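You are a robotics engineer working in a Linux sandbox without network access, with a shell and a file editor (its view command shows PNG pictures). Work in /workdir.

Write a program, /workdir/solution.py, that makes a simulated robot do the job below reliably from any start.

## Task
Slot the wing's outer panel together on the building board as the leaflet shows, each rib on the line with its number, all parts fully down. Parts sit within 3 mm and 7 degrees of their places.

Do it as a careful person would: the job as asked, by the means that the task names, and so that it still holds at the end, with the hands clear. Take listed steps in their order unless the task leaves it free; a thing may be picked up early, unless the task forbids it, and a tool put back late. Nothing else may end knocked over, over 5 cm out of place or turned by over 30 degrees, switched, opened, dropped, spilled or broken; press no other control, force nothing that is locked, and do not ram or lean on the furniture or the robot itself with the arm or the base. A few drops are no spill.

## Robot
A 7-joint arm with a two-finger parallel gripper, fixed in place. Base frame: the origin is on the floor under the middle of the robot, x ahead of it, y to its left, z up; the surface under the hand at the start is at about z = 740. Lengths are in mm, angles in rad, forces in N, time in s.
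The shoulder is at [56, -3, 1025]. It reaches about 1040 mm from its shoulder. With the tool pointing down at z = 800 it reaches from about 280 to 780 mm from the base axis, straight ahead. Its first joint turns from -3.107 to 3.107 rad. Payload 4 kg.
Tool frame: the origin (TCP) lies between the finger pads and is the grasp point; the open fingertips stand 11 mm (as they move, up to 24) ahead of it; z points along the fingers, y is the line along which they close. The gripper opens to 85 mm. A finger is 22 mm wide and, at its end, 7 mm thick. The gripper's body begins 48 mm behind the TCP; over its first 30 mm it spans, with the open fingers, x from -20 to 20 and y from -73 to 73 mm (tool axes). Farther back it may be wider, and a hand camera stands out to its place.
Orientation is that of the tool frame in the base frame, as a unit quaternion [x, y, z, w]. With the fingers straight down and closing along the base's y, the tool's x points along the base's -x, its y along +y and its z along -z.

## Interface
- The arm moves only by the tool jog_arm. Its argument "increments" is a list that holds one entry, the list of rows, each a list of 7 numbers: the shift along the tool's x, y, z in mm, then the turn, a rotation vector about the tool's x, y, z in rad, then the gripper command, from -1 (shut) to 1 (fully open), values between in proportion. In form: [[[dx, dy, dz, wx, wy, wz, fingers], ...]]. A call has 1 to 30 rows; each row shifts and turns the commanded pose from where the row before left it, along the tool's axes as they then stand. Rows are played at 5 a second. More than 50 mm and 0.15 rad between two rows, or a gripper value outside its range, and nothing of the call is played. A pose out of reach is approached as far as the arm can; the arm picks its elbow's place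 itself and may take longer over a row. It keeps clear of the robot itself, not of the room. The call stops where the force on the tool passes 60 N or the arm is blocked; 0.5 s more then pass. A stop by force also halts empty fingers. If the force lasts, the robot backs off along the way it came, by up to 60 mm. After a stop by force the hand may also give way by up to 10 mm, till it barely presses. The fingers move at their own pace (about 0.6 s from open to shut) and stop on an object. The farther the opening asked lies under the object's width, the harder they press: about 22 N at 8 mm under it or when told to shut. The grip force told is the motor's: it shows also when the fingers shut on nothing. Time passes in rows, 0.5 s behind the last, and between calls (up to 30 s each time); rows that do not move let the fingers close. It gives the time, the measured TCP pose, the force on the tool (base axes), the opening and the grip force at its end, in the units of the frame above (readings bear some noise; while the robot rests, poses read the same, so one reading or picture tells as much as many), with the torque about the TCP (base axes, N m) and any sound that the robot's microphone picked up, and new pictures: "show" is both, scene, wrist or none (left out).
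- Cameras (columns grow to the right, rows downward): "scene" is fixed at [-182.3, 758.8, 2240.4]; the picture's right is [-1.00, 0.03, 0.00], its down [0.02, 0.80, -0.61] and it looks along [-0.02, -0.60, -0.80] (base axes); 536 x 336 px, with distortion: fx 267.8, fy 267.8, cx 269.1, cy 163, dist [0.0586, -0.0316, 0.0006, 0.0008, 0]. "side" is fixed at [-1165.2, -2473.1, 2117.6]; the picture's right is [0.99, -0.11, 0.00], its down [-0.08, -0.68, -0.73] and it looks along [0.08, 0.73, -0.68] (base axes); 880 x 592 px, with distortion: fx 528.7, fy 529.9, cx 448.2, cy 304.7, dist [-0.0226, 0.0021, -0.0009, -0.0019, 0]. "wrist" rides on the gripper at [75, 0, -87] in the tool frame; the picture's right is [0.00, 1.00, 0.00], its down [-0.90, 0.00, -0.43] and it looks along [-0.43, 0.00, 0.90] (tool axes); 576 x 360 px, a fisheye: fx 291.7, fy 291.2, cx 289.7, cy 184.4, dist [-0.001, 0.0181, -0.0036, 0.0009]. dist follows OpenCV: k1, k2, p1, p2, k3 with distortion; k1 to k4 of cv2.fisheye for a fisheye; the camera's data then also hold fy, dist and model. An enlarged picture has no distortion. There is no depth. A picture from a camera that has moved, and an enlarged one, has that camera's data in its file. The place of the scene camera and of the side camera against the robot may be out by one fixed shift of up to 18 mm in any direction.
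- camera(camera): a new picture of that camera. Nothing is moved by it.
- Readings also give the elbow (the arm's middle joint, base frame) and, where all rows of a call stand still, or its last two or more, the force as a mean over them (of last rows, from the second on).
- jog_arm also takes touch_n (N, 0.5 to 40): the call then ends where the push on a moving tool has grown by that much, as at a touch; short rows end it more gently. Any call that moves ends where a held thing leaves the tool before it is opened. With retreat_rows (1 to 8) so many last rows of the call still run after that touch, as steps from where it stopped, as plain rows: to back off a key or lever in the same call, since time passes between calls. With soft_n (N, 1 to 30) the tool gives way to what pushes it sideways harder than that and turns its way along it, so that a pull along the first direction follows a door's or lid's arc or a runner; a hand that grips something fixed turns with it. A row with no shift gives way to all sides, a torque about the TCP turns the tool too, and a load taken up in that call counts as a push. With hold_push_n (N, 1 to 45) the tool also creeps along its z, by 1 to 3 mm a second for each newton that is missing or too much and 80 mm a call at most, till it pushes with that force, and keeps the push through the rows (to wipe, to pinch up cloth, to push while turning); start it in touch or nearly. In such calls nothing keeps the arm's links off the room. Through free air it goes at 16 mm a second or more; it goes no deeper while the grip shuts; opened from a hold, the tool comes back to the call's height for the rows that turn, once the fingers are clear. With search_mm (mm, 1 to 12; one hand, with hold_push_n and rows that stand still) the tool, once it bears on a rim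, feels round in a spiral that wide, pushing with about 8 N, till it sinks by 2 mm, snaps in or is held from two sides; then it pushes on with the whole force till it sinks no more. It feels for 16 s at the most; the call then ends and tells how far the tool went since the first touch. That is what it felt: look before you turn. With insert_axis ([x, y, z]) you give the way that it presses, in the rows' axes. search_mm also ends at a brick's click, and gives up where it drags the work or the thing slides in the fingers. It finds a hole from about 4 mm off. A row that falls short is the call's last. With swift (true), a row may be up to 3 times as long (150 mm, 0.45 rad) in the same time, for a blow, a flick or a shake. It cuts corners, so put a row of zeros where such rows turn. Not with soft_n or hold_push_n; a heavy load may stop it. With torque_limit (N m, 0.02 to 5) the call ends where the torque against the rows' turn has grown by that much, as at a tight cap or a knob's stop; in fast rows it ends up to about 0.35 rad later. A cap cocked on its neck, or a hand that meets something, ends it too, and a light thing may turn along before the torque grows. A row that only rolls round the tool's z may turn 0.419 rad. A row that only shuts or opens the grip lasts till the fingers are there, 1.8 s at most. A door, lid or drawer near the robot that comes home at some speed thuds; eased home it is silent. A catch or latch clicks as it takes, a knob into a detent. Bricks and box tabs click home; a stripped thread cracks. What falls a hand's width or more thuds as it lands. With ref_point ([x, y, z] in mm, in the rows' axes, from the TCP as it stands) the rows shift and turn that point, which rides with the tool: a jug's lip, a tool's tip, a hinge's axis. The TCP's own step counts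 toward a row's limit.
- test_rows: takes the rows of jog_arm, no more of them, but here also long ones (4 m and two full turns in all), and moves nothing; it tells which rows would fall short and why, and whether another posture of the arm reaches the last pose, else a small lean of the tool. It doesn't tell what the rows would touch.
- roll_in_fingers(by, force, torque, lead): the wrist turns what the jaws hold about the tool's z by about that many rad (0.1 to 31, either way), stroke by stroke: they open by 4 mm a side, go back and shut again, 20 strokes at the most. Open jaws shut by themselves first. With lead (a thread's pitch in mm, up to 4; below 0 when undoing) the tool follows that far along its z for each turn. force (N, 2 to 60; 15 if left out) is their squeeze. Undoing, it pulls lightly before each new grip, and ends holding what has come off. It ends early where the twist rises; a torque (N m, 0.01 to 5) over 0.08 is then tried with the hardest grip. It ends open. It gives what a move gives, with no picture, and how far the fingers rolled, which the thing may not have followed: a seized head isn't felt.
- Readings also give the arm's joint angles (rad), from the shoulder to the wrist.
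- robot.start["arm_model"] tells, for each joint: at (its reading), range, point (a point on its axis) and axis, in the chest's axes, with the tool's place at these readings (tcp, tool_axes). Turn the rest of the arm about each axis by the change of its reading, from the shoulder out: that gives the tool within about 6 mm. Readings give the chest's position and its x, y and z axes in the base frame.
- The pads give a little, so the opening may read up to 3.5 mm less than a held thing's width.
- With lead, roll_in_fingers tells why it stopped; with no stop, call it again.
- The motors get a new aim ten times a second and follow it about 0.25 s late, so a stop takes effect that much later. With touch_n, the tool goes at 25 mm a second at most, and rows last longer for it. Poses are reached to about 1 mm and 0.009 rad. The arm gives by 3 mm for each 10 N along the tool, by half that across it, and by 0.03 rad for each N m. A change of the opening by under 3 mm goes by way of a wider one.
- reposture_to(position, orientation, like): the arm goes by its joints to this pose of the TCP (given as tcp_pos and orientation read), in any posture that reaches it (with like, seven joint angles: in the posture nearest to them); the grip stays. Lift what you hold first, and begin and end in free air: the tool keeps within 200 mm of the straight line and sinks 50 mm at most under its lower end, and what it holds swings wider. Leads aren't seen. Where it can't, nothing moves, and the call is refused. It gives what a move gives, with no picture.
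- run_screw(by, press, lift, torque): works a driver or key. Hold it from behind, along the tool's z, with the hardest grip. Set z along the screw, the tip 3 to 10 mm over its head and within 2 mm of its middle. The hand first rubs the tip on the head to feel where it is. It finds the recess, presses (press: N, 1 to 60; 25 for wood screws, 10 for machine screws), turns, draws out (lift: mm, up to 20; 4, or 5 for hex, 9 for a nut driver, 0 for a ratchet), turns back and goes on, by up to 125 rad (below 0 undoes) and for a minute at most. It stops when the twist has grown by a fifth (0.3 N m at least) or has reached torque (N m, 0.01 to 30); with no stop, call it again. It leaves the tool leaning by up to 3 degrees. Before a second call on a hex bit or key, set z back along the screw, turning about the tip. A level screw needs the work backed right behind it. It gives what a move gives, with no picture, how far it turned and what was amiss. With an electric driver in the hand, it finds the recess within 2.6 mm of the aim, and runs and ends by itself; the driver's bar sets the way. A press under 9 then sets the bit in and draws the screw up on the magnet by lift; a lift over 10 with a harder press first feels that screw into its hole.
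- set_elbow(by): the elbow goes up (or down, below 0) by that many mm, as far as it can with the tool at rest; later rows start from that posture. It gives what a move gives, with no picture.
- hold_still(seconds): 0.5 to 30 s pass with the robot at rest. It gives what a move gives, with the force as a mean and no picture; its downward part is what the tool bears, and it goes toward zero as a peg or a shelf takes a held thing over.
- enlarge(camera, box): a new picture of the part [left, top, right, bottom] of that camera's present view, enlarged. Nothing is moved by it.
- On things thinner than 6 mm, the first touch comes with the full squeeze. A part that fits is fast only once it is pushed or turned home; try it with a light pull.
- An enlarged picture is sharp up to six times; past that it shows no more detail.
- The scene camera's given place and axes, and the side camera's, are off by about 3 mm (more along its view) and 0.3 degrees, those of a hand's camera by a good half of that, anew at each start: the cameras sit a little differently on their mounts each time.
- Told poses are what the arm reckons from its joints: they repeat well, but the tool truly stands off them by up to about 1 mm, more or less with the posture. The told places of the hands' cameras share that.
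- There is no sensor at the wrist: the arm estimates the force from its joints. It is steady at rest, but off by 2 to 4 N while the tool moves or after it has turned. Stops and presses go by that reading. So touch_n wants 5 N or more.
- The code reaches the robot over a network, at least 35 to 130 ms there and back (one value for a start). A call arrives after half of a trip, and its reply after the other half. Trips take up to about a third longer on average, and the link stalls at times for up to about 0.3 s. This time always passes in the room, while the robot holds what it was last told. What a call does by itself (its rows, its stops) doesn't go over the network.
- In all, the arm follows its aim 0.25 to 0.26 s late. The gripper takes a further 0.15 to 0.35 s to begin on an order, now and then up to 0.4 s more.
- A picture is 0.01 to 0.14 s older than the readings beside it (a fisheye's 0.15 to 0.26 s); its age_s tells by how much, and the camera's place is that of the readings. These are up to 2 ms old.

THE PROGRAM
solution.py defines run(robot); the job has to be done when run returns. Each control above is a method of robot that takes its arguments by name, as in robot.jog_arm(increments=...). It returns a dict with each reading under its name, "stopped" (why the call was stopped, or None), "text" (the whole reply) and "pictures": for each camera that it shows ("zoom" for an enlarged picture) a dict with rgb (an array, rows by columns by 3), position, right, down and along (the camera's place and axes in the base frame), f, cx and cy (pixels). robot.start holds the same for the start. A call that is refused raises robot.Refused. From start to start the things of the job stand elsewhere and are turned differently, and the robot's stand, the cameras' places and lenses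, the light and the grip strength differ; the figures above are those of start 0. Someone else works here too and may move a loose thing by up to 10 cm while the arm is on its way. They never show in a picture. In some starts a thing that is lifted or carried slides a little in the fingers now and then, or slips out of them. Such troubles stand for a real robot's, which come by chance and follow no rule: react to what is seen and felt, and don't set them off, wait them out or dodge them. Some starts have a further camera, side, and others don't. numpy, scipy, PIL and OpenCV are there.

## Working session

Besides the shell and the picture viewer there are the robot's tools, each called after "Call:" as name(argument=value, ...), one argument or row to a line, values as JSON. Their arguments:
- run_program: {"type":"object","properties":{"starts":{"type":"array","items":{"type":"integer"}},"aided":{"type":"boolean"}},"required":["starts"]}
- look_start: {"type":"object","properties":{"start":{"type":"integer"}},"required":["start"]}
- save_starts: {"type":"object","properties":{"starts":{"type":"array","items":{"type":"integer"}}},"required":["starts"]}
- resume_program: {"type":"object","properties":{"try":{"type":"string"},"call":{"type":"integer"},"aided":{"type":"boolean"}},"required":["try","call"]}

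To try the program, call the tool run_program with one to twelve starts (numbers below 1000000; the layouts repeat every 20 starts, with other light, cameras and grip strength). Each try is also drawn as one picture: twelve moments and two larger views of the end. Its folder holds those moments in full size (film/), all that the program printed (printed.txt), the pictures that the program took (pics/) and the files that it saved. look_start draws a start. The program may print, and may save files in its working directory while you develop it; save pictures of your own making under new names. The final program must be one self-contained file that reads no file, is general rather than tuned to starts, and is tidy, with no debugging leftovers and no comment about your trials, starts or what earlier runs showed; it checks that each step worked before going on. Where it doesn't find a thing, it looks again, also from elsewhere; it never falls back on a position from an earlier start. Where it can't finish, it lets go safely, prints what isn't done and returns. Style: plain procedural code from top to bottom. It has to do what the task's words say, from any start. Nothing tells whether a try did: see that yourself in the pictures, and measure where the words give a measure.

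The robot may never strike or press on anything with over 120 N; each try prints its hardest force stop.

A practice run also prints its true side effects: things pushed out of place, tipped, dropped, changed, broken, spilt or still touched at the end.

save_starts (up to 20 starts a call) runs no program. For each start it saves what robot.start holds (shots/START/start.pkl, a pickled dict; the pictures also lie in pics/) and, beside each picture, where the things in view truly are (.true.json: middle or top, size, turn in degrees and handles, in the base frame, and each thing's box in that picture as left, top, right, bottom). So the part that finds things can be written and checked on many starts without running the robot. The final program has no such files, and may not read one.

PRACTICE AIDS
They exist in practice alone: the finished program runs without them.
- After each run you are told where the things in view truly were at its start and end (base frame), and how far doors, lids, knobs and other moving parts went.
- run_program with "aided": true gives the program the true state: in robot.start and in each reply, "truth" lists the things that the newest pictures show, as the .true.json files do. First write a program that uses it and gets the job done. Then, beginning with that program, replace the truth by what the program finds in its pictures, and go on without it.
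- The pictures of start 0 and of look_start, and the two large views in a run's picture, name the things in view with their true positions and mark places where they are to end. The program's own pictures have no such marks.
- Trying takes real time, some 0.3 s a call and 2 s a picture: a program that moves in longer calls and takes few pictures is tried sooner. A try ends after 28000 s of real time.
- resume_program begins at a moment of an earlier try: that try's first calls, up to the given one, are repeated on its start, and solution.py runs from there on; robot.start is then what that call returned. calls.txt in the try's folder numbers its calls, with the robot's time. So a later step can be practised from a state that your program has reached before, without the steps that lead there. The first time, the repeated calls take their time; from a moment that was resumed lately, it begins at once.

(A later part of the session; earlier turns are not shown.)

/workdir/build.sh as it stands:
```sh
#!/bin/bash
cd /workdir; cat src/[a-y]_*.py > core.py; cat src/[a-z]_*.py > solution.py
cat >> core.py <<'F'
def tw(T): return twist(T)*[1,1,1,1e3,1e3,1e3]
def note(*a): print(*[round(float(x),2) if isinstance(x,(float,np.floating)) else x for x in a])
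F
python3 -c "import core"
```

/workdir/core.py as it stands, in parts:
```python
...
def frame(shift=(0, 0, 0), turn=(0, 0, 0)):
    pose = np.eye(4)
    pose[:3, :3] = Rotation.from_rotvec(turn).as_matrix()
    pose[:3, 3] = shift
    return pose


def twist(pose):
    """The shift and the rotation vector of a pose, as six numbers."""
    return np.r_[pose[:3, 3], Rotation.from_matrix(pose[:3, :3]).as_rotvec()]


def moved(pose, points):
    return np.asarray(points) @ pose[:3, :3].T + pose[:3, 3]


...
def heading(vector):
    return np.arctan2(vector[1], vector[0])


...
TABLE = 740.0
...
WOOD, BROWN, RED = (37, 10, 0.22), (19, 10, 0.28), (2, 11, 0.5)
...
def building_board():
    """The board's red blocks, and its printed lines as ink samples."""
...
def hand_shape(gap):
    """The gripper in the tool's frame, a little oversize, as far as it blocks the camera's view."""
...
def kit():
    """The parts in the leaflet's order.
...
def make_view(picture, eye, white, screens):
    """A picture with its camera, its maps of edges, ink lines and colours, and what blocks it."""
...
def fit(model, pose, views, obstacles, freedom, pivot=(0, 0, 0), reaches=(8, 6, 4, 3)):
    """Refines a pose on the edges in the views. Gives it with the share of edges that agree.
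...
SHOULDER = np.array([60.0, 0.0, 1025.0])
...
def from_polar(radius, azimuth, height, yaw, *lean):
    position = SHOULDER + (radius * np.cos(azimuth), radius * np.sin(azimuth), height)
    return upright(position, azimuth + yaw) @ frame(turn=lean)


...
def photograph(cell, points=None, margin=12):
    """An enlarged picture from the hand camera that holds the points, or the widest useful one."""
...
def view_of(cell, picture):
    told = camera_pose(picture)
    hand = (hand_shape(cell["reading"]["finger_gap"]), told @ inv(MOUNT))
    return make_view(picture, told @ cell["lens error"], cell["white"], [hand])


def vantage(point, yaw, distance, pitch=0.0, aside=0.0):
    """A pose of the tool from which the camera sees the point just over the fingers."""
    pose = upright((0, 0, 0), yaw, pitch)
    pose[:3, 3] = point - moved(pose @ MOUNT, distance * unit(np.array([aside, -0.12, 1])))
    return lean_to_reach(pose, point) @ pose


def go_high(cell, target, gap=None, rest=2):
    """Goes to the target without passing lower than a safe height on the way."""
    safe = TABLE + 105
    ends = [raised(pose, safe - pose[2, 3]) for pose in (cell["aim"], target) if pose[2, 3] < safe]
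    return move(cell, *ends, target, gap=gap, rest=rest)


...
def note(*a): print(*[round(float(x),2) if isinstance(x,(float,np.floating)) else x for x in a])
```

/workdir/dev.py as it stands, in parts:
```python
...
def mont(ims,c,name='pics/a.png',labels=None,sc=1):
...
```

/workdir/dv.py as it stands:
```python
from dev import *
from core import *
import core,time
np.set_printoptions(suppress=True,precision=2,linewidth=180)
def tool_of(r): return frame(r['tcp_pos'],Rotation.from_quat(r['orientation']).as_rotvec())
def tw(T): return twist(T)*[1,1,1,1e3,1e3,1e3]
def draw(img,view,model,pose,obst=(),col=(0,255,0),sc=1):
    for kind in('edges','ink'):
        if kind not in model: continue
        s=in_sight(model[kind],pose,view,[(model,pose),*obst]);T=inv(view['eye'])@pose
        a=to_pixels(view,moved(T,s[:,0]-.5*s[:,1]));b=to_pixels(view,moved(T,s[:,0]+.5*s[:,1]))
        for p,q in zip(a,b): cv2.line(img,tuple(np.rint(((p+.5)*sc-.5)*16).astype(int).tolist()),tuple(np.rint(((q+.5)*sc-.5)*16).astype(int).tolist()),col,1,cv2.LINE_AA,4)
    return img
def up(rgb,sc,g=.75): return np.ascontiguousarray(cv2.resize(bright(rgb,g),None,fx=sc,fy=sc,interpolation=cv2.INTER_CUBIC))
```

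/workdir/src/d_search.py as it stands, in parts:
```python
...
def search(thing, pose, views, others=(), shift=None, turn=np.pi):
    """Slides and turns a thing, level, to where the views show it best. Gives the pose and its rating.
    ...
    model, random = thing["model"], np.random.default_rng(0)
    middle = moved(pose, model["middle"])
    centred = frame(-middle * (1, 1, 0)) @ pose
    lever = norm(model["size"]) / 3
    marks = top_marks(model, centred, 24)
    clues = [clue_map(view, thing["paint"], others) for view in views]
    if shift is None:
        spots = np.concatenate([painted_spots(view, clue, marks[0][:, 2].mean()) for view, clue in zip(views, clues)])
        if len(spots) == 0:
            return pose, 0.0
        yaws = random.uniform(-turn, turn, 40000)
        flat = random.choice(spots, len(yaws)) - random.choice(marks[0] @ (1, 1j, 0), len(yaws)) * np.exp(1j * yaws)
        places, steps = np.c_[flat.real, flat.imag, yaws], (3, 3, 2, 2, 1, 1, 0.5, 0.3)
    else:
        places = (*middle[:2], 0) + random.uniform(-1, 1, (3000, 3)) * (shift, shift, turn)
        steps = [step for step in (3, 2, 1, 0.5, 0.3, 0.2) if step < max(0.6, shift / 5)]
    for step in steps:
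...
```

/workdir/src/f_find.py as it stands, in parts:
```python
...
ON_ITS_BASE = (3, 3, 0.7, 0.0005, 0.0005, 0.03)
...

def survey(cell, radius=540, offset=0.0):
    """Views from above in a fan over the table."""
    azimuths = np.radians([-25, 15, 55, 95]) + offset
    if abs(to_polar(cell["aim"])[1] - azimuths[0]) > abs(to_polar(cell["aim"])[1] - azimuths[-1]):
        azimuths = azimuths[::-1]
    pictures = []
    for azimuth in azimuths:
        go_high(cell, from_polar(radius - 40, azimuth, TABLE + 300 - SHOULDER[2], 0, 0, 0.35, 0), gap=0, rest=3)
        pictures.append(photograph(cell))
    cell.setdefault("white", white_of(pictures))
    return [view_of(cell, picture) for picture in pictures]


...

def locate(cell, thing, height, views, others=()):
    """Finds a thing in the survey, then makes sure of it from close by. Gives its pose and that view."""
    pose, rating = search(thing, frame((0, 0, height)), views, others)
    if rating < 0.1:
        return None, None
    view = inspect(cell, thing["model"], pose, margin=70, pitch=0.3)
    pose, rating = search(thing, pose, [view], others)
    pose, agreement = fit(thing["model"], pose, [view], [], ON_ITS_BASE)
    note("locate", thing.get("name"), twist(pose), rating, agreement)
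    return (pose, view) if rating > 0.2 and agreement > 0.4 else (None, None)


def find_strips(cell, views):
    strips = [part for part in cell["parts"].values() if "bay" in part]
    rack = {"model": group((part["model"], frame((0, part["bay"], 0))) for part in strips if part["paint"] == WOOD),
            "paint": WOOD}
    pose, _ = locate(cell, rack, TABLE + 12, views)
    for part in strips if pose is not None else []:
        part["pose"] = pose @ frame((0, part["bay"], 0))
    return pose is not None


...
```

```bash
cd /workdir && cat runs/008_start0/notes.txt; ls runs/008_start0; cat > show.py <<'E'
from dv import *
import sys
K=kit();K['board']={'model':building_board(),'paint':RED}
def load(run):
    P,F=pickle.load(open(f'runs/{run}/log.pkl','rb'));return P,F
def getview(e):
    p={**e['pic'],'rgb':cv2.imdecode(e['pic']['rgb'],1)}
    v=make_view(p,e['eye'],e['white'],[(hand_shape(e['gap']),e['tool'])]);v['rgb']=p['rgb'];v['tool']=e['tool'];return v
if __name__=='__main__':
    # show.py cols scale overlay run:n,n,n run:n ...
    c=int(sys.argv[1]);sc=float(sys.argv[2]);ov=int(sys.argv[3]);ims=[];lab=[]
    import glob
    for a in sys.argv[4:]:
        run,ns=a.split(':');P,F=load(run)
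        for n in [m for x in ns.split(',') for m in (range(int(x.split('-')[0]),int(x.split('-')[-1])+1))]:
            if n>=len(P): continue
            v=getview(P[n]);im=up(v['rgb'],sc,.85)
            for m,name,p0,p1,q in F:
                if m==n and name and ov: draw(im,v,K[name]['model'],p1,sc=sc,col=(0,255,0) if name!='board' else (255,0,255))
            ims.append(im);lab.append(f'{run[9:]}:{n}')
    mont(ims,c,labels=lab)
E
python3 show.py 5 .65 1 008_start0:0-14
```

```text
[4] cal [-0.56  0.26  0.61 -1.46 -2.18 -3.31] 0.79
[5] cal [ 0.26  0.03  0.35  0.77  0.47 -3.29] 0.84
[6] cal [-0.19  0.2   0.39  1.14  1.32 -2.  ] 0.77
[7] cal [ 0.1   0.07  0.42  0.31  0.24 -3.21] 0.83
[8] cal [-0.04 -0.8   0.16  2.33 -1.26 -3.55] 0.79
[9] cal [ 0.49 -0.5   0.55  4.25 -1.19 -2.01] 0.81
[9] lens [-0.82  0.56 -0.52  0.    2.11  0.2  -0.3  -0.27  1.03  0.6  -1.19 -2.52] 1.19
[10] locate None [-248.61  851.93  751.98   -0.     -0.      0.02] 0.24 0.1
[11] locate None [ 522.64 -346.49  745.87   -0.      0.      0.19] 0.54 0.64
[11] ribs 0.5 [ 5  9  2  7  3 10  6  1  8  4]
[11] Traceback (most recent call last):
  File "solution.py", line 850, in run
    try:_run(robot)
        ~~~~^^^^^^^
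  File "solution.py", line 815, in run
    part["pose"], _ = locate(cell, part, TABLE + {"brace": 4, "servo tray": 14, "servo": 0}[part["name"]], views, neighbours(cell, part))
                                                 ~~~~~~~~~~~~~~~~~~~~~~~~~~~~~~~~~~~~~~~~~~^^^^^^^^^^^^^^
KeyError: 'main spar'

[11] cpu 16.44
calls.txt
film
film.png
log.pkl
notes.txt
pics
printed.txt
solution.py
```

View /workdir/pics/a.png

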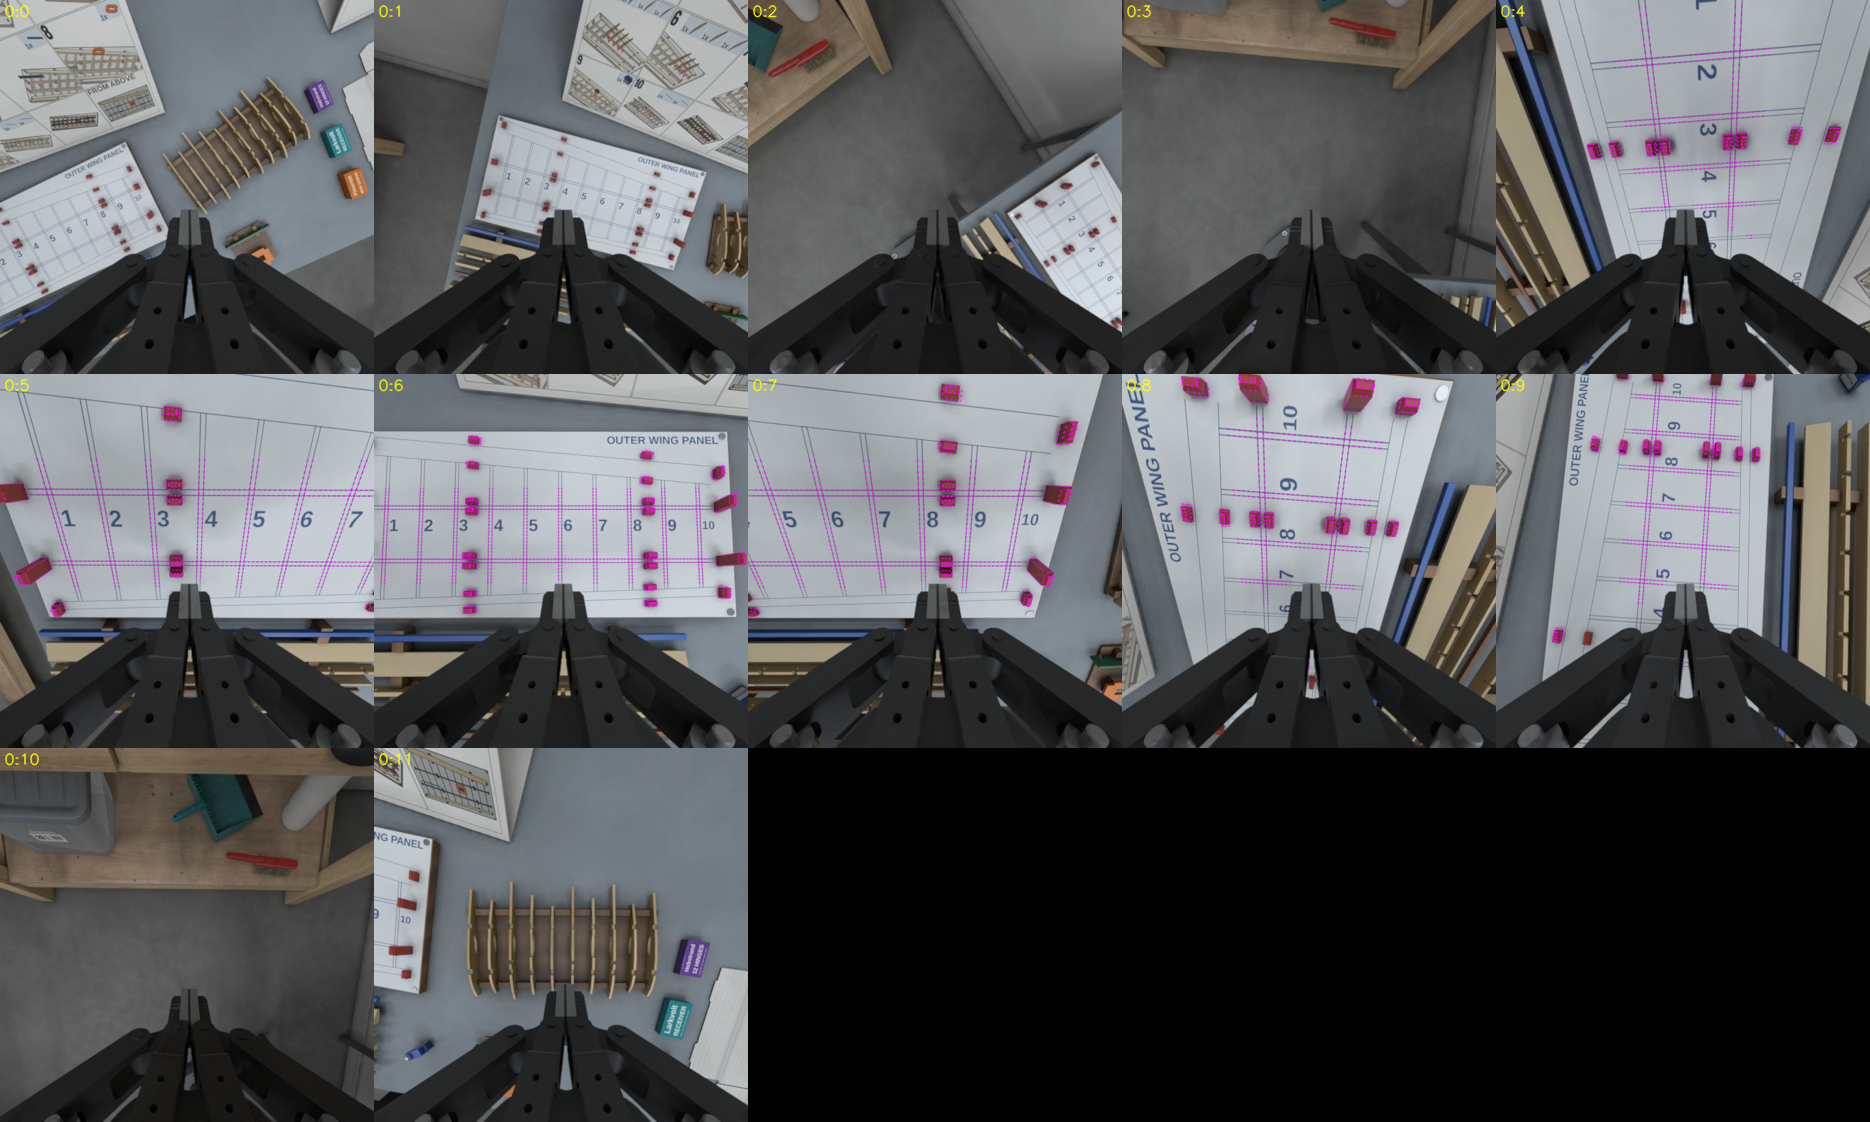

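```bash
cd /workdir && python3 - <<'E'
s=open('src/f_find.py').read()
s=s.replace("def survey(cell, radius=540, offset=0.0):","def survey(cell, radius=440, offset=0.0):").replace("[-25, 15, 55, 95]","[-35, 0, 35, 70]")
s=s.replace("from_polar(radius - 40, azimuth, TABLE + 300 - SHOULDER[2], 0, 0, 0.35, 0), gap=0","from_polar(radius, azimuth, TABLE + 370 - SHOULDER[2], 0, 0, 0.4, 0), gap=85")
a=s.index("def locate");b=s.index("def find_strips")
s=s[:a]+'''def locate(cell, thing, height, views, others=()):
    """Finds a thing in the survey, then makes sure of it from right above. Gives its pose and that view."""
    model, ruled_out = thing["model"], []
    for _ in range(3):
        guess, rating = search(thing, frame((0, 0, height)), views, [*others, *ruled_out])
        if rating < 0.1:
            break
        middle = moved(guess, model["middle"])
        go_high(cell, vantage(middle, heading(middle - SHOULDER), 400, 0.35), gap=85, rest=3)
        view = view_of(cell, photograph(cell, moved(guess, model["corners"]), 35))
        pose, rating = search(thing, guess, [view], others)
        pose, agreement = fit(model, pose, [view], [], ON_ITS_BASE)
        note("locate", thing.get("name"), twist(pose), rating, agreement)
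        if rating > 0.2 and agreement > 0.35:
            return pose, view
        ruled_out.append((model, guess))
    return None, None


'''+s[b:]
open('src/f_find.py','w').write(s)
s=open('src/d_search.py').read()
s=s.replace('''        if len(spots) == 0:''','''        spots = spots[abs(spots) < 950]
        if len(spots) == 0:''')
open('src/d_search.py','w').write(s)
E
./build.sh
```

```text
(no output)
```

Call:
run_program(
  starts=[0],
  aided=true,
)

```text
start 0: the program ran to its end; ended at 726 s after 541 calls; force stops 0; side effects: none; picture: runs/009_start0/film.png
truly, at the start (base frame, mm): main spar middle [301.0, 111.0, 761.0], turned -90.0 degrees; thin spar cap middle [323.0, 111.0, 754.0], turned -90.0 degrees; leading edge middle [346.0, 111.0, 758.0], turned -90.0 degrees; rear spar middle [370.0, 111.0, 758.0], turned -90.0 degrees; trailing edge middle [398.0, 112.0, 757.0], turned -90.0 degrees; top spar middle [425.0, 112.0, 755.0], turned -90.0 degrees; wing rib middle [535.0, -215.0, 761.0], turned -79.0 degrees; wing rib middle [536.0, -244.0, 761.0], turned -79.0 degrees; wing rib middle [549.0, -270.0, 761.0], turned -79.0 degrees; wing rib middle [549.0, -298.0, 761.0], turned -79.0 degrees; wing rib middle [550.0, -326.0, 761.0], turned -79.0 degrees; wing rib middle [563.0, -352.0, 761.0], turned -79.0 degrees; wing rib middle [564.0, -381.0, 761.0], turned -79.0 degrees; wing rib middle [574.0, -407.0, 761.0], turned -79.0 degrees; wing rib middle [572.0, -436.0, 761.0], turned -79.0 degrees; wing rib middle [582.0, -463.0, 761.0], turned -79.0 degrees
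truly, at the end (base frame, mm): main spar middle [509.0, 74.0, 764.0], turned -90.0 degrees; thin spar cap middle [571.0, 75.0, 774.0], turned -90.0 degrees; leading edge middle [466.0, 74.0, 761.0], turned -88.0 degrees; rear spar middle [571.0, 74.0, 761.0], turned -90.0 degrees; trailing edge middle [628.0, 75.0, 760.0], turned -95.0 degrees; top spar middle [509.0, 75.0, 781.0], turned -90.0 degrees; wing rib middle [546.0, 134.0, 769.0], turned -90.0 degrees; wing rib middle [541.0, -26.0, 769.0], turned -90.0 degrees; wing rib middle [549.0, 254.0, 769.0], turned -90.0 degrees; wing rib middle [544.0, 54.0, 769.0], turned -90.0 degrees; wing rib middle [539.0, -106.0, 769.0], turned -90.0 degrees; wing rib middle [547.0, 174.0, 769.0], turned -90.0 degrees; wing rib middle [542.0, 14.0, 769.0], turned -90.0 degrees; wing rib middle [548.0, 214.0, 769.0], turned -90.0 degrees; wing rib middle [540.0, -66.0, 769.0], turned -90.0 degrees; wing rib middle [545.0, 94.0, 769.0], turned -90.0 degrees
```

```bash
cd /workdir; wc runs/009_start0/notes.txt; head -120 runs/009_start0/notes.txt
```

```text
  289  3437 19284 runs/009_start0/notes.txt
[4] cal [-0.65  0.15  0.6  -1.36 -2.31 -3.13] 0.81
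[5] cal [ 0.15 -0.03  0.41  0.79  0.47 -2.97] 0.84
[6] cal [-0.29  0.1   0.33  0.56  1.46 -1.73] 0.78
[7] cal [-0.18 -0.6   0.41 -8.12  0.56 -2.78] 0.82
[8] cal [-0.09 -0.81  0.12  3.13 -1.65 -3.34] 0.82
[9] cal [ 0.41 -0.58  0.63  3.6  -1.   -1.79] 0.79
[9] lens [-0.66  0.65 -0.72  0.34  1.81  1.55 -0.39 -0.41  1.23  0.56 -1.28 -3.58] 5.55
[10] locate None [300.99 110.17 752.2    0.    -0.    -1.57] 0.83 0.82
[11] locate None [ 522.01 -346.17  745.83    0.      0.      0.19] 0.59 0.64
[11] ribs 0.58 [ 5  9  2  7  3 10  6  1  8  4]
[12] see main spar [-0.28 -0.13  0.12 -6.38 -0.2  -0.36] 0.65 0.71
[12] grasp [-0.25  0.36 -0.26  0.71  1.61 -1.78] [-0.25  0.16 -0.16  2.12  3.03 -1.78] 4.1 [-0.5, -2.2, 2.5]
[12] lifted 4.1 17.9 None
[12] carried 4.1 None
[13] held [-0.42  0.22 -0.22 -1.47  1.39 -2.79] 0.88
[13] site [ 0.09  0.29  0.19  0.07 -0.03 -0.3 ] 0.91
[13] settle True [  0.01   0.25 -35.98   0.68   1.09  -1.97]
[13]  down 31.5 31.38 [ -0.09   0.54 -31.38  -2.15   1.09  -1.97] [0.4, -1.1, 2.5]
[13]  down 26.88 26.98 [ -0.19   0.53 -26.98   0.68   1.09  -1.97] [-0.6, -2.4, 3.3]
[13]  down 22.48 22.58 [ -0.1    0.52 -22.58   0.68   1.09  -1.97] [-0.9, -2.7, 3.9]
[13]  down 18.08 17.88 [  0.     0.61 -17.88   0.68   3.92  -1.97] [-1.0, -3.3, 4.2]
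[13]  down 13.38 12.78 [  0.3   -0.3  -12.78   0.68   3.92  -1.97] [1.1, -2.2, 2.5]
[13]  down 8.28 8.38 [ 0.3   0.49 -8.38  0.68  1.09 -1.97] [1.0, -2.1, 2.7]
[13]  down 3.88 4.08 [ 0.1   0.58 -4.08  0.68  1.09 -1.97] [-0.1, -1.6, 3.5]
[13]  down -0.42 -0.42 [-0.2   0.67  0.42  0.68  1.09 -1.97] [0.2, -2.5, 2.9]
[13]  down -3.5 -0.52 [-0.3   0.67  0.52 -2.15  1.09 -0.55] [-1.3, -1.9, 9.8]
[14] check main spar [ 0.29  1.25 -0.57 34.6  -1.11  1.32] 0.69 95.0
[15] see rear spar [-0.77 -0.37 -0.02 -2.17 -0.36 -1.96] 0.77 0.73
[15] grasp [-0.44  0.41 -1.6  -3.58  1.77 -3.37] [-0.44  0.52 -1.1  -3.58  1.77 -3.37] 4.1 [0.2, -2.7, 7.6]
[15] lifted 4.1 18.4 None
[15] carried 4.1 None
[16] held [ 0.2   0.15  0.25 -2.08  2.24 -3.21] 0.89
[16] site [-0.2   0.08 -0.02  0.01 -0.03  0.09] 0.93
[16] settle True [  0.11  -0.   -29.19  -5.84   1.78  -1.15]
[16]  down 24.5 24.59 [  0.31   0.49 -24.59  -5.84   1.78  -1.15] [0.6, -1.7, 3.6]
[16]  down 20.09 19.99 [  0.22   0.28 -19.99  -5.84   1.78  -1.15] [0.5, -2.9, 2.1]
[16]  down 15.49 15.39 [  0.13   0.16 -15.39  -3.01   1.79  -1.16] [1.1, -2.9, 2.8]
[16]  down 10.89 10.89 [  0.24   0.45 -10.89  -5.84   1.78  -1.15] [0.2, -2.2, 3.8]
[16]  down 6.39 6.39 [ 0.15  0.84 -6.39 -5.84  1.78 -1.15] [0.2, -2.5, 3.1]
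[16]  down 1.89 1.89 [ 0.25  0.53 -1.89 -5.84  1.78 -1.15] [0.9, -2.5, 2.6]
[16]  down -2.61 0.39 [ 0.06  0.42 -0.39 -5.84  1.78 -1.15] [-0.9, -3.0, 8.6]
[17] check rear spar [ -0.7    0.3   -0.42 -11.56  -2.19   0.3 ] 0.56 124.2
[18] see leading edge [ -0.47  -0.37   0.14 -19.91  -0.02  -1.52] 1.09 0.81
[18] grasp [ 0.21 -0.13  0.65 -2.92 -0.   -2.93] [ 0.21 -0.03  0.55 -2.92 -0.   -2.93] 10.0 [0.6, -1.2, 2.4]
[18] lifted 10.0 22.1 None
[18] carried 10.0 None
[19] held [ 0.    0.13 -0.23  2.87 -1.32 -3.05] 1.0
[19] site [ 0.07  0.19  0.15  0.01  0.06 -0.82] 0.74
[19] settle True [ -0.4    0.05 -14.96  -2.39   2.74  -1.49]
[19]  down 10.5 10.46 [ -0.21   0.27 -10.46  -0.96   1.35  -4.31] [2.1, -1.8, 2.2]
[19]  down 5.96 6.16 [-0.22  0.38 -6.16 -2.39  2.74 -4.31] [0.5, -2.5, 2.8]
[19]  down 1.66 2.26 [-0.22  0.38 -2.26 -2.39  2.74 -4.31] [1.0, -2.0, 3.1]
[19]  down -2.24 -0.34 [-0.22  0.49  0.34 -2.39  2.74 -4.31] [-0.1, -3.4, 9.0]
[19]  down -3.5 -0.44 [-0.12  0.39  0.44 -3.78  1.31 -1.48] [-0.3, -4.2, 10.7]
[20] check leading edge [ -0.1   -0.11   0.4  -15.21  -1.91   0.09] 0.84 156.0
[21] see trailing edge [-0.06  0.18  0.02  4.09  0.1  -3.89] 1.09 0.99
[21] grasp [ 0.14  0.43 -0.13 -1.56 -2.93  0.34] [ 0.14  0.43 -0.13 -1.56 -2.93  3.17] 21.8 [0.0, -2.7, 2.5]
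[21] lifted 21.8 22.0 None
[21] carried 21.8 None
[22] held [-0.    0.22  0.01 -1.23  0.17  2.7 ] 1.0
[22] site [-0.23  0.06  0.02 -0.01  0.03 -0.17] 0.71
[22] settle False [ -0.96   0.33 -14.62   2.97  -2.83  -2.38]
[22]  down 10.5 10.53 [ -0.3    0.76 -10.52   1.62  -1.35  -2.38] [0.3, -2.6, 2.8]
[22]  down 6.03 5.93 [-0.25  0.05 -5.93  1.62 -1.35 -2.38] [0.4, -2.4, 2.7]
[22]  down 1.43 1.63 [-0.41  0.26 -1.62  1.62 -1.35 -2.38] [1.0, -1.5, 3.9]
[22]  down -2.87 0.03 [-0.17  0.64 -0.02  0.28  0.13 -2.37] [-0.9, -2.8, 7.3]
[23] check trailing edge [  0.85  -0.74  -2.24 -43.1   -6.12   0.19] 0.97 190.2
[24] see rib 1 [ 0.03 -0.18  0.57  1.63 -0.37 -0.57] 0.78 0.89
[24] grasp [ 0.02  0.36 -0.2  -0.02  3.81 -1.09] [ 0.04  0.26 -0.    1.97  4.   -1.09] 3.0 [1.4, -3.2, 3.8]
[24] lifted 3.0 17.4 None
[24] carried 3.0 None
[25] held [ 0.07 -0.1   0.1   4.46 -1.38 -2.08] 0.83
[25] site [-0.24 -0.23  0.06  0.   -0.01 -0.03] 0.93
[25] settle True [  0.1    0.39 -22.37   5.74   2.82   0.44]
[25]  down 17.5 16.97 [  0.09   0.36 -16.97   5.74   2.82   0.44] [1.1, -3.0, 3.6]
[25]  down 12.47 12.47 [  0.17   0.33 -12.47   5.74   2.82   0.44] [0.2, -2.2, 4.0]
[25]  down 7.97 7.57 [ 0.36  0.41 -7.57  5.74  2.82  0.44] [-0.1, -3.7, 4.6]
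[25]  down 3.07 3.07 [ 0.44  0.28 -3.07  5.74  2.82  0.44] [0.4, -4.2, 3.6]
[25]  down -1.43 0.47 [ 0.44  0.17 -0.47  5.74  2.82  0.44] [-0.9, -3.1, 6.9]
[25]  down -3.5 0.47 [ 0.44 -0.03 -0.47 -2.26  4.81  0.43] [-1.2, -2.8, 11.6]
[26] check rib 1 [ 0.56 -0.62 -0.09  6.36 -1.46 -2.1 ] 0.84 216.2
[27] see rib 2 [ 0.4  -0.44  0.47  1.   -0.46 -0.23] 0.76 0.85
[27] grasp [-0.29  0.26 -0.2   1.17 -2.26  3.42] [-0.38  0.24 -0.3   1.17 -2.26  3.42] 3.0 [0.2, -3.6, 3.4]
[27] lifted 3.0 17.4 None
[27] carried 3.0 None
[28] held [ 0.81 -0.12  0.08  3.69 -0.86 -2.5 ] 0.71
[28] site [-0.54 -0.16  0.1  -0.2  -0.03 -2.89] 0.83
[28] settle True [  0.02   0.19 -21.65   1.17   0.53   3.97]
[28]  down 17.5 17.55 [  0.23  -0.14 -17.56   1.17   0.53   3.97] [-0.2, -4.2, 3.4]
[28]  down 13.05 13.15 [ -0.16  -0.26 -13.15   1.17   0.53   3.97] [0.6, -2.7, 3.7]
[28]  down 8.65 9.05 [ 0.15  0.02 -9.05  1.17  0.53  3.97] [1.0, -3.5, 4.3]
[28]  down 4.55 4.45 [ 0.27  0.1  -4.45  1.17  0.53  3.97] [0.8, -2.7, 4.1]
[28]  down -0.05 0.45 [ 0.18 -0.02 -0.45  1.17  0.53  3.97] [-0.5, -3.2, 3.9]
[28]  down -3.5 0.15 [ 0.48 -0.23 -0.16  3.16 -1.47  3.96] [-1.1, -3.1, 7.5]
[29] check rib 2 [ -0.29   0.15   1.52  -0.33 -11.05  -3.52] 0.81 250.2
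[30] see rib 3 [ 0.41 -0.79  0.45 -1.81 -0.33 -0.86] 0.78 0.87
[30] grasp [-0.3   0.29  0.68  1.99 -2.32  2.79] [-0.12 -0.08  0.08  1.8  -0.33  2.79] 3.0 [0.3, -3.9, 4.7]
[30] lifted 3.0 17.1 None
[30] carried 3.0 None
[31] held [ 0.44  0.02  0.02  4.23 -1.5  -3.76] 0.75
[31] site [-0.36 -0.36  0.13 -0.07 -0.04  0.08] 0.85
[31] settle True [  0.19   0.28 -22.5   -2.43   3.24  -1.78]
[31]  down 17.5 17.91 [  0.29   0.45 -17.9   -2.43   3.24  -1.78] [-0.2, -3.3, 4.3]
[31]  down 13.41 13.41 [  0.4    0.32 -13.4   -2.43   3.24  -1.78] [0.4, -4.3, 4.8]
[31]  down 8.91 8.51 [-0.3   0.5  -8.5  -2.43  3.24 -1.78] [0.5, -2.8, 4.8]
[31]  down 4.01 4.21 [-0.09  0.17 -4.2  -2.43  3.24 -1.78] [0.0, -2.4, 4.4]
[31]  down -0.29 0.21 [ 0.01  0.15 -0.2  -2.43  3.24 -1.78] [-0.3, -3.9, 5.0]
[31]  down -3.5 0.21 [ 0.11  0.15 -0.2  -2.43  3.24 -1.78] [-2.0, -4.6, 11.5]
[32] check rib 3 [-0.1   0.06  0.31 34.48 -0.28 -1.56] 0.77 279.0
[33] see rib 4 [ 0.09 -1.39  0.43 -3.   -0.26 -1.16] 0.76 0.87
[33] grasp [ 0.15  0.24 -0.34 -4.59 -5.    2.48] [ 0.09  0.02 -0.24 -4.59 -5.    2.48] 3.0 [0.7, -3.0, 3.1]
[33] lifted 3.0 17.4 None
[33] carried 3.0 None
[34] held [ 0.58 -0.22  0.07  1.71 -2.8  -1.98] 0.95
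[34] site [-0.19  0.16 -0.07 -0.06  0.    0.18] 0.84
[34] settle True [ -0.27   0.35 -22.11   1.05  -0.75   0.51]
[34]  down 17.5 17.52 [ -0.44   0.33 -17.51   1.05  -0.75   0.51] [0.1, -3.5, 4.6]
[34]  down 13.02 13.32 [ -0.21   0.12 -13.32   1.05  -0.75   0.51] [0.0, -3.0, 3.8]
[34]  down 8.82 8.82 [-0.27  0.11 -8.81  1.05  1.25  0.51] [0.1, -2.9, 4.7]
[34]  down 4.32 4.22 [-0.14 -0.11 -4.22  1.05  1.25  0.51] [1.3, -3.5, 4.1]
```

```bash
cd /workdir && grep -E "check|see|EVENT" runs/009_start0/notes.txt | sed -n 15,28p; sed -n '/locate brace/,$p' runs/009_start0/notes.txt; ls runs/009_start0/film
```

```text
[33] see rib 4 [ 0.09 -1.39  0.43 -3.   -0.26 -1.16] 0.76 0.87
[35] check rib 4 [-0.59  0.32 -0.17  0.92 -3.79 -0.51] 0.88 310.6
[36] see rib 5 [ 0.05 -2.08  0.49 -0.4  -0.46 -2.71] 0.79 0.89
[38] check rib 5 [ -0.6   -0.06   0.24 -10.66  -2.92  -0.43] 0.9 343.4
[39] see rib 6 [ 0.2  -2.86  0.48 -5.07 -0.1  -3.81] 0.73 0.86
[41] check rib 6 [ -0.37  -0.22  -0.33 -12.63  -3.92   0.7 ] 0.88 374.7
[42] see rib 7 [ 0.31 -2.62  0.51 -0.26 -0.13 -5.  ] 0.72 0.84
[44] check rib 7 [-0.28 -0.33  0.03 14.23 -8.34  5.17] 0.89 404.8
[45] see rib 8 [ 0.4  -2.85  0.34  1.26 -0.34 -4.27] 0.74 0.9
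[47] check rib 8 [-0.1   0.24 -0.36 26.57 -5.95  1.84] 0.84 433.1
[48] see rib 9 [ 0.09 -2.92  0.43 -0.71 -0.21 -4.08] 0.75 0.9
[50] check rib 9 [-0.38 -0.5  -0.62  1.42 -6.48  1.06] 0.87 471.2
[51] see rib 10 [ 0.03 -2.59  0.22 -2.17 -0.16 -4.18] 0.76 0.9
[53] check rib 10 [-0.2  -0.66 -0.41  2.4  -6.97  8.51] 0.91 505.1
[54] locate brace [ 377.93 -286.24  744.18    0.     -0.     -1.5 ] 1.04 0.97
[55] see brace [-0.17 -0.04  0.11 -2.31 -0.03  1.32] 0.95 1.0
[55] grasp [ 0.35  0.46  0.28  2.3  -0.03  1.83] [ 0.49 -0.04  0.38  2.3  -0.03  1.83] 3.0 [-0.4, -1.5, 5.8]
[55] lifted 3.0 17.0 None
[55] carried 3.0 None
[56] held [-0.45 -0.3   0.06  3.13 -0.64 -2.16] 0.85
[56] site [ 0.01 -0.46  0.09 -0.02 -0.13 -0.01] 0.84
[56] settle True [  0.37   0.29 -19.21   5.42  -0.74   3.35]
[56]  down 15.5 15.52 [  0.37  -0.42 -15.52   5.42  -0.74   3.35] [0.7, -3.3, 3.2]
[56]  down 11.02 10.52 [  0.36   0.57 -10.51   5.42  -0.74   0.52] [0.4, -2.1, 4.0]
[56]  down 6.02 5.92 [ 0.76  0.26 -5.91  5.42 -0.74  3.35] [0.5, -2.9, 2.4]
[56]  down 1.42 1.62 [ 0.46 -0.35 -1.62  4.   -2.16  3.34] [0.1, -3.0, 3.0]
[56]  down -2.88 -0.38 [ 0.26 -0.56  0.38  6.83 -2.16  3.35] [-0.4, -2.7, 7.4]
[57] check brace [ 0.22  0.06  0.68  0.21  0.72 -2.24] 1.0 543.3
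[58] locate servo tray [ 320.86 -289.76  754.37   -0.     -0.      1.64] 1.27 1.0
[59] see servo tray [ 0.49 -0.05  0.03 -0.57  0.2  -0.86] 1.23 0.93
[59] grasp [ 0.14 -0.12  0.93 -0.67  2.62 -1.08] [ 0.04 -0.13  0.93 -0.67  2.62 -1.08] 38.5 [1.1, -3.0, 2.6]
[59] lifted 38.5 21.5 None
[59] carried 38.1 None
[60] held [ 0.02  0.08  0.16 -2.28  1.27  1.44] 0.65
[60] site [ 0.1   0.6   0.02  0.03 -0.04 -0.33] 0.99
[60] settle True [ -0.37   0.02 -11.44   0.04  -0.03   2.26]
[60]  down 7.5 8.44 [-0.87 -0.18 -8.44 -1.37 -1.44  2.25] [-0.4, -2.0, 5.3]
[60]  down 3.94 7.34 [-0.17  0.11 -7.34  0.03 -5.68  2.25] [0.4, -0.6, 11.0]
[60]  down 2.54 6.54 [ 0.13  0.51 -6.53  0.03 -5.68  2.25] [1.8, -0.2, 11.7]
[60]  down 1.74 6.04 [ 0.23  0.31 -6.03  0.03 -5.68  2.25] [0.7, -0.8, 12.3]
[60]  down 1.44 5.74 [ 0.53  0.4  -5.73  0.03 -5.68  2.25] [-0.4, -2.4, 11.4]
[60]  down 1.14 5.64 [ 0.53  0.5  -5.63 -1.38 -4.27  2.25] [0.1, -2.1, 11.7]
[60]  down 1.14 5.64 [ 1.13  0.6  -5.63 -1.38 -4.27  2.25] [0.2, -1.4, 12.8]
[60]  down 1.04 5.54 [ 0.03  0.81 -5.53 -1.38 -4.27  2.25] [-0.4, -2.2, 12.7]
[60]  down 1.04 5.54 [ 1.03  1.   -5.53 -1.38 -4.27  2.25] [0.7, -2.1, 13.8]
[60]  down 1.14 5.64 [ 0.33  1.   -5.63 -1.38 -4.27  2.25] [1.1, -2.1, 12.4]
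[61] check servo tray [ -0.54   0.55   2.33  -2.5  -11.93  -4.46] 0.53 595.6
[62] locate servo [ 353.3  -152.04  740.04    0.      0.      2.14] 0.8 0.89
[63] see servo [-0.08 -0.23  0.11 15.81  0.21 13.39] 0.72 0.78
[63] grasp [ 0.22  0.01 -0.29  2.27 -4.14 -3.3 ] [ 0.17  0.1  -0.29  2.27 -4.14 -3.3 ] 11.8 [1.9, -1.9, 2.9]
[63] lifted 11.8 21.5 None
[63] carried 11.8 None
[64] held [-0.24  0.09  0.05 -2.08  1.67 -0.61] 0.9
[64] site [ 0.06  0.25 -0.01  0.05 -0.11 -0.15] 0.99
[64] settle True [  0.11   0.36 -21.2    1.29   0.13   4.46]
[64]  down 15.5 20.9 [  0.01   1.16 -20.9   -1.53  -2.69   5.88] [-0.4, -2.7, 17.0]
[64]  down 16.4 20.9 [  0.21   1.26 -20.9   -1.54  -2.7    4.47] [-0.9, -3.1, 14.0]
[64]  down 16.4 20.9 [ -0.09   1.26 -20.9   -1.54  -2.7    4.47] [-0.9, -3.1, 13.9]
[64]  down 16.5 21.0 [  0.21   1.96 -21.    -4.37  -2.7    4.48] [0.5, -2.5, 13.7]
[64]  down 16.5 21.0 [  0.11   1.86 -21.    -5.78  -1.28   4.49] [2.1, -2.1, 11.9]
[64]  down 16.5 21.0 [  0.21   1.76 -21.    -5.78  -1.28   4.49] [2.4, -2.6, 11.6]
[64]  down 16.5 21.0 [  0.31   1.76 -21.    -5.78  -1.28   4.49] [3.0, -2.8, 11.4]
[64]  down 16.4 20.9 [  0.31   2.16 -20.9   -5.78  -1.28   4.49] [1.6, -2.2, 10.3]
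[64]  down 16.4 20.9 [  0.21   2.16 -20.9   -5.78  -1.28   4.49] [1.2, -2.1, 10.5]
[65] check servo [ 0.59  0.12 -0.03 -1.47  1.26  0.69] 0.11 650.0
[66] see top spar [-0.46 -0.64 -0.17  9.02 -0.04  0.03] 0.89 0.8
[66] grasp [ 0.2  -0.35  0.22 -0.87 -1.41  4.27] [ 0.3  -0.35  0.22 -0.87 -1.41  4.27] 5.9 [0.7, -2.5, 3.5]
[66] lifted 5.9 20.8 None
[66] carried 5.9 None
[67] held [-0.    0.22 -0.1  -1.94 -0.97 -1.87] 0.98
[67] site [-0.25  0.4   0.32  0.16  0.04  0.34] 0.82
[67] settle True [-0.28  0.21 -9.89  2.66 -1.15  0.57]
[67]  down 5.5 5.09 [-0.28  0.1  -5.09  4.07  0.26  0.57] [0.9, -2.7, 2.9]
[67]  down 0.59 0.89 [ 0.03  0.48 -0.89  2.66 -1.15  0.57] [1.4, -2.2, 3.4]
[67]  down -3.5 -0.61 [-0.27 -0.32  0.61  2.66 -1.15  0.57] [0.3, -1.6, 8.3]
[68] check top spar [ 0.01 -0.28 -0.37 -9.46  0.81 -1.52] 0.69 680.9
[69] see thin spar cap [-0.3  -0.87 -0.06  8.36 -0.02 -3.13] 1.05 0.94
[69] grasp [ 0.21  0.37 -0.1  -1.53  1.42  1.12] [ 0.11  0.27 -0.1  -1.53  1.42  1.12] 4.8 [-1.2, -2.5, 2.3]
[69] lifted 4.8 19.5 None
[69] carried 4.8 None
[70] held [-0.    0.22 -0.14 -1.57 -1.82 -1.71] 0.98
[70] site [ 0.07  0.31  0.26 -0.08 -0.01  0.26] 0.86
[70] settle True [ 0.09 -0.03 -9.09 -0.79 -1.95 -2.5 ]
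[70]  down 5.5 5.89 [-0.02  0.06 -5.89 -3.61 -1.95 -5.33] [0.5, -1.9, 3.0]
[70]  down 1.39 2.49 [-0.13  0.55 -2.49 -2.2  -3.37 -2.5 ] [0.2, -2.2, 4.8]
[70]  down -2.01 1.69 [ 0.07  0.65 -1.69 -6.44 -4.78 -2.51] [1.6, -2.3, 7.5]
[70]  down -2.91 1.59 [ 0.17  0.65 -1.59 -6.44 -4.78 -2.51] [0.6, -2.7, 9.7]
[70]  down -2.91 1.59 [ 0.07  0.85 -1.59 -6.44 -1.95 -5.33] [0.5, -2.7, 9.8]
[70]  down -2.91 1.59 [ 0.17  0.95 -1.59 -6.44 -1.95 -2.5 ] [1.1, -2.8, 9.5]
[70]  down -2.91 1.59 [ 0.17  0.95 -1.59 -6.44 -1.95 -2.5 ] [0.9, -2.5, 9.3]
[70]  down -2.91 1.59 [ 0.17  0.95 -1.59 -6.44 -1.95 -2.5 ] [0.4, -2.7, 9.2]
[70]  down -2.91 1.59 [-0.03  0.95 -1.59 -6.44 -1.95 -2.5 ] [-0.5, -2.6, 9.3]
[70]  down -2.91 1.59 [ 0.07  0.95 -1.59 -6.44 -1.95 -2.5 ] [-1.3, -2.9, 8.7]
[70]  down -3.01 1.49 [ 0.17  0.95 -1.49 -6.44 -1.95 -2.5 ] [-0.9, -2.8, 8.9]
[71] check thin spar cap [-0.09 -0.43 -0.42 -9.77  1.7   1.55] 0.68 724.1
[71] cpu 37.29
00_0s.png
01_29s.png
02_75s.png
03_97s.png
04_139s.png
05_174s.png
06_240s.png
07_300s.png
08_413s.png
09_514s.png
10_670s.png
11_726s.png
```

View /workdir/runs/009_start0/film.png

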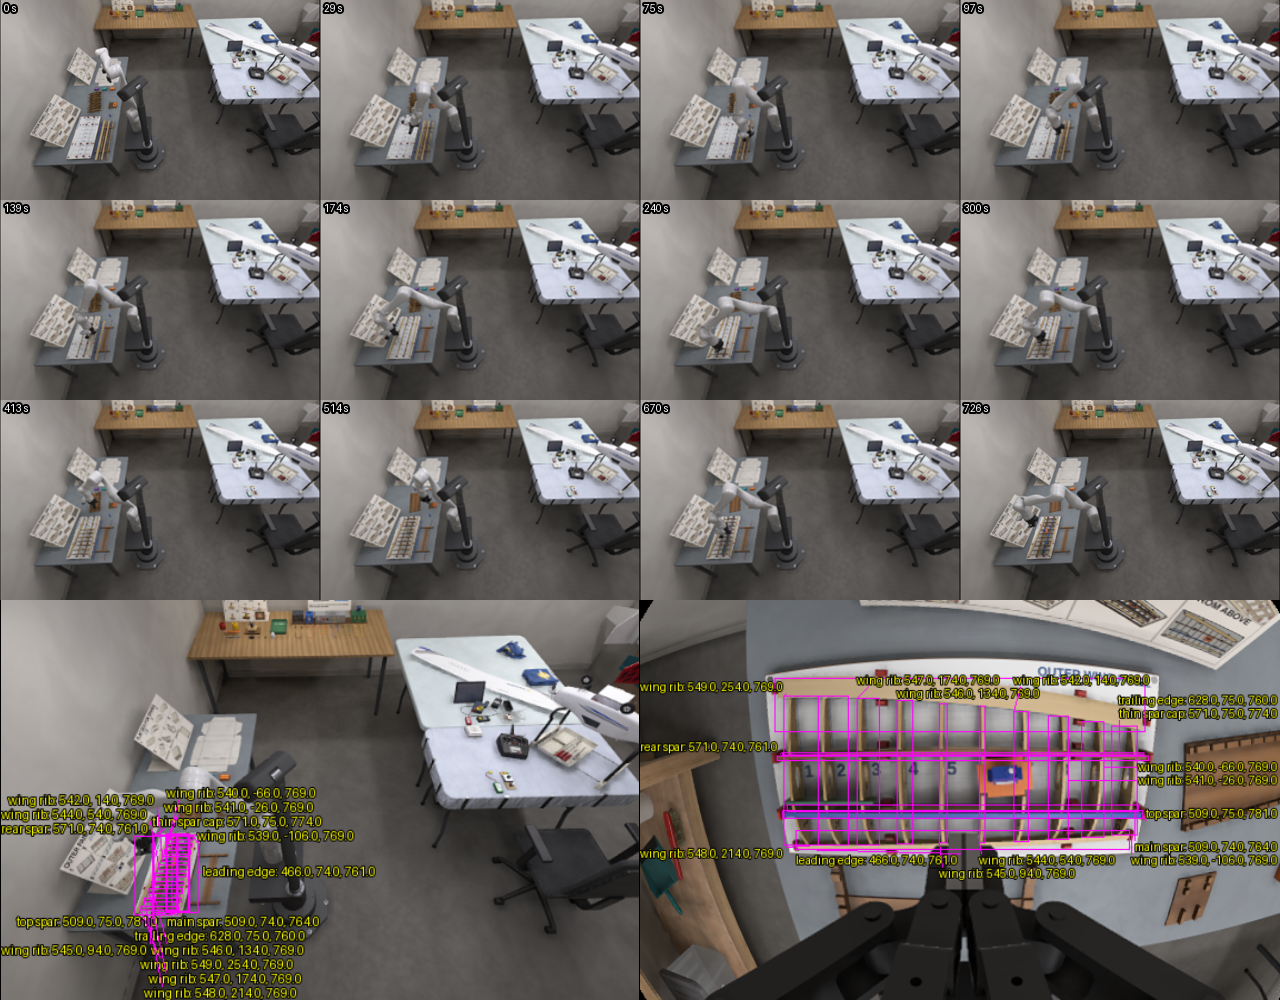

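```bash
cd /workdir && python3 show.py 4 .85 0 009_start0:13,25,56,57,59,60,61,63,64,65,70,71; grep -n "enlarge" runs/009_start0/calls.txt | sed -n 58,72p | cut -c1-100; tail -3 runs/009_start0/calls.txt | cut -c1-200
```

```text
409:409 543.4 s enlarge
411:411 551.4 s enlarge
413:413 555.3 s enlarge
422:422 570.8 s enlarge
448:448 595.8 s enlarge
450:450 603.2 s enlarge
454:454 614.5 s enlarge
461:461 627.4 s enlarge
484:484 650.2 s enlarge
488:488 658.7 s enlarge
495:495 669.9 s enlarge
504:504 681.1 s enlarge
506:506 683.5 s enlarge
514:514 696.8 s enlarge
540:540 724.3 s enlarge
539 724.1 s jog_arm
540 724.3 s enlarge
541 725.8 s jog_arm
```

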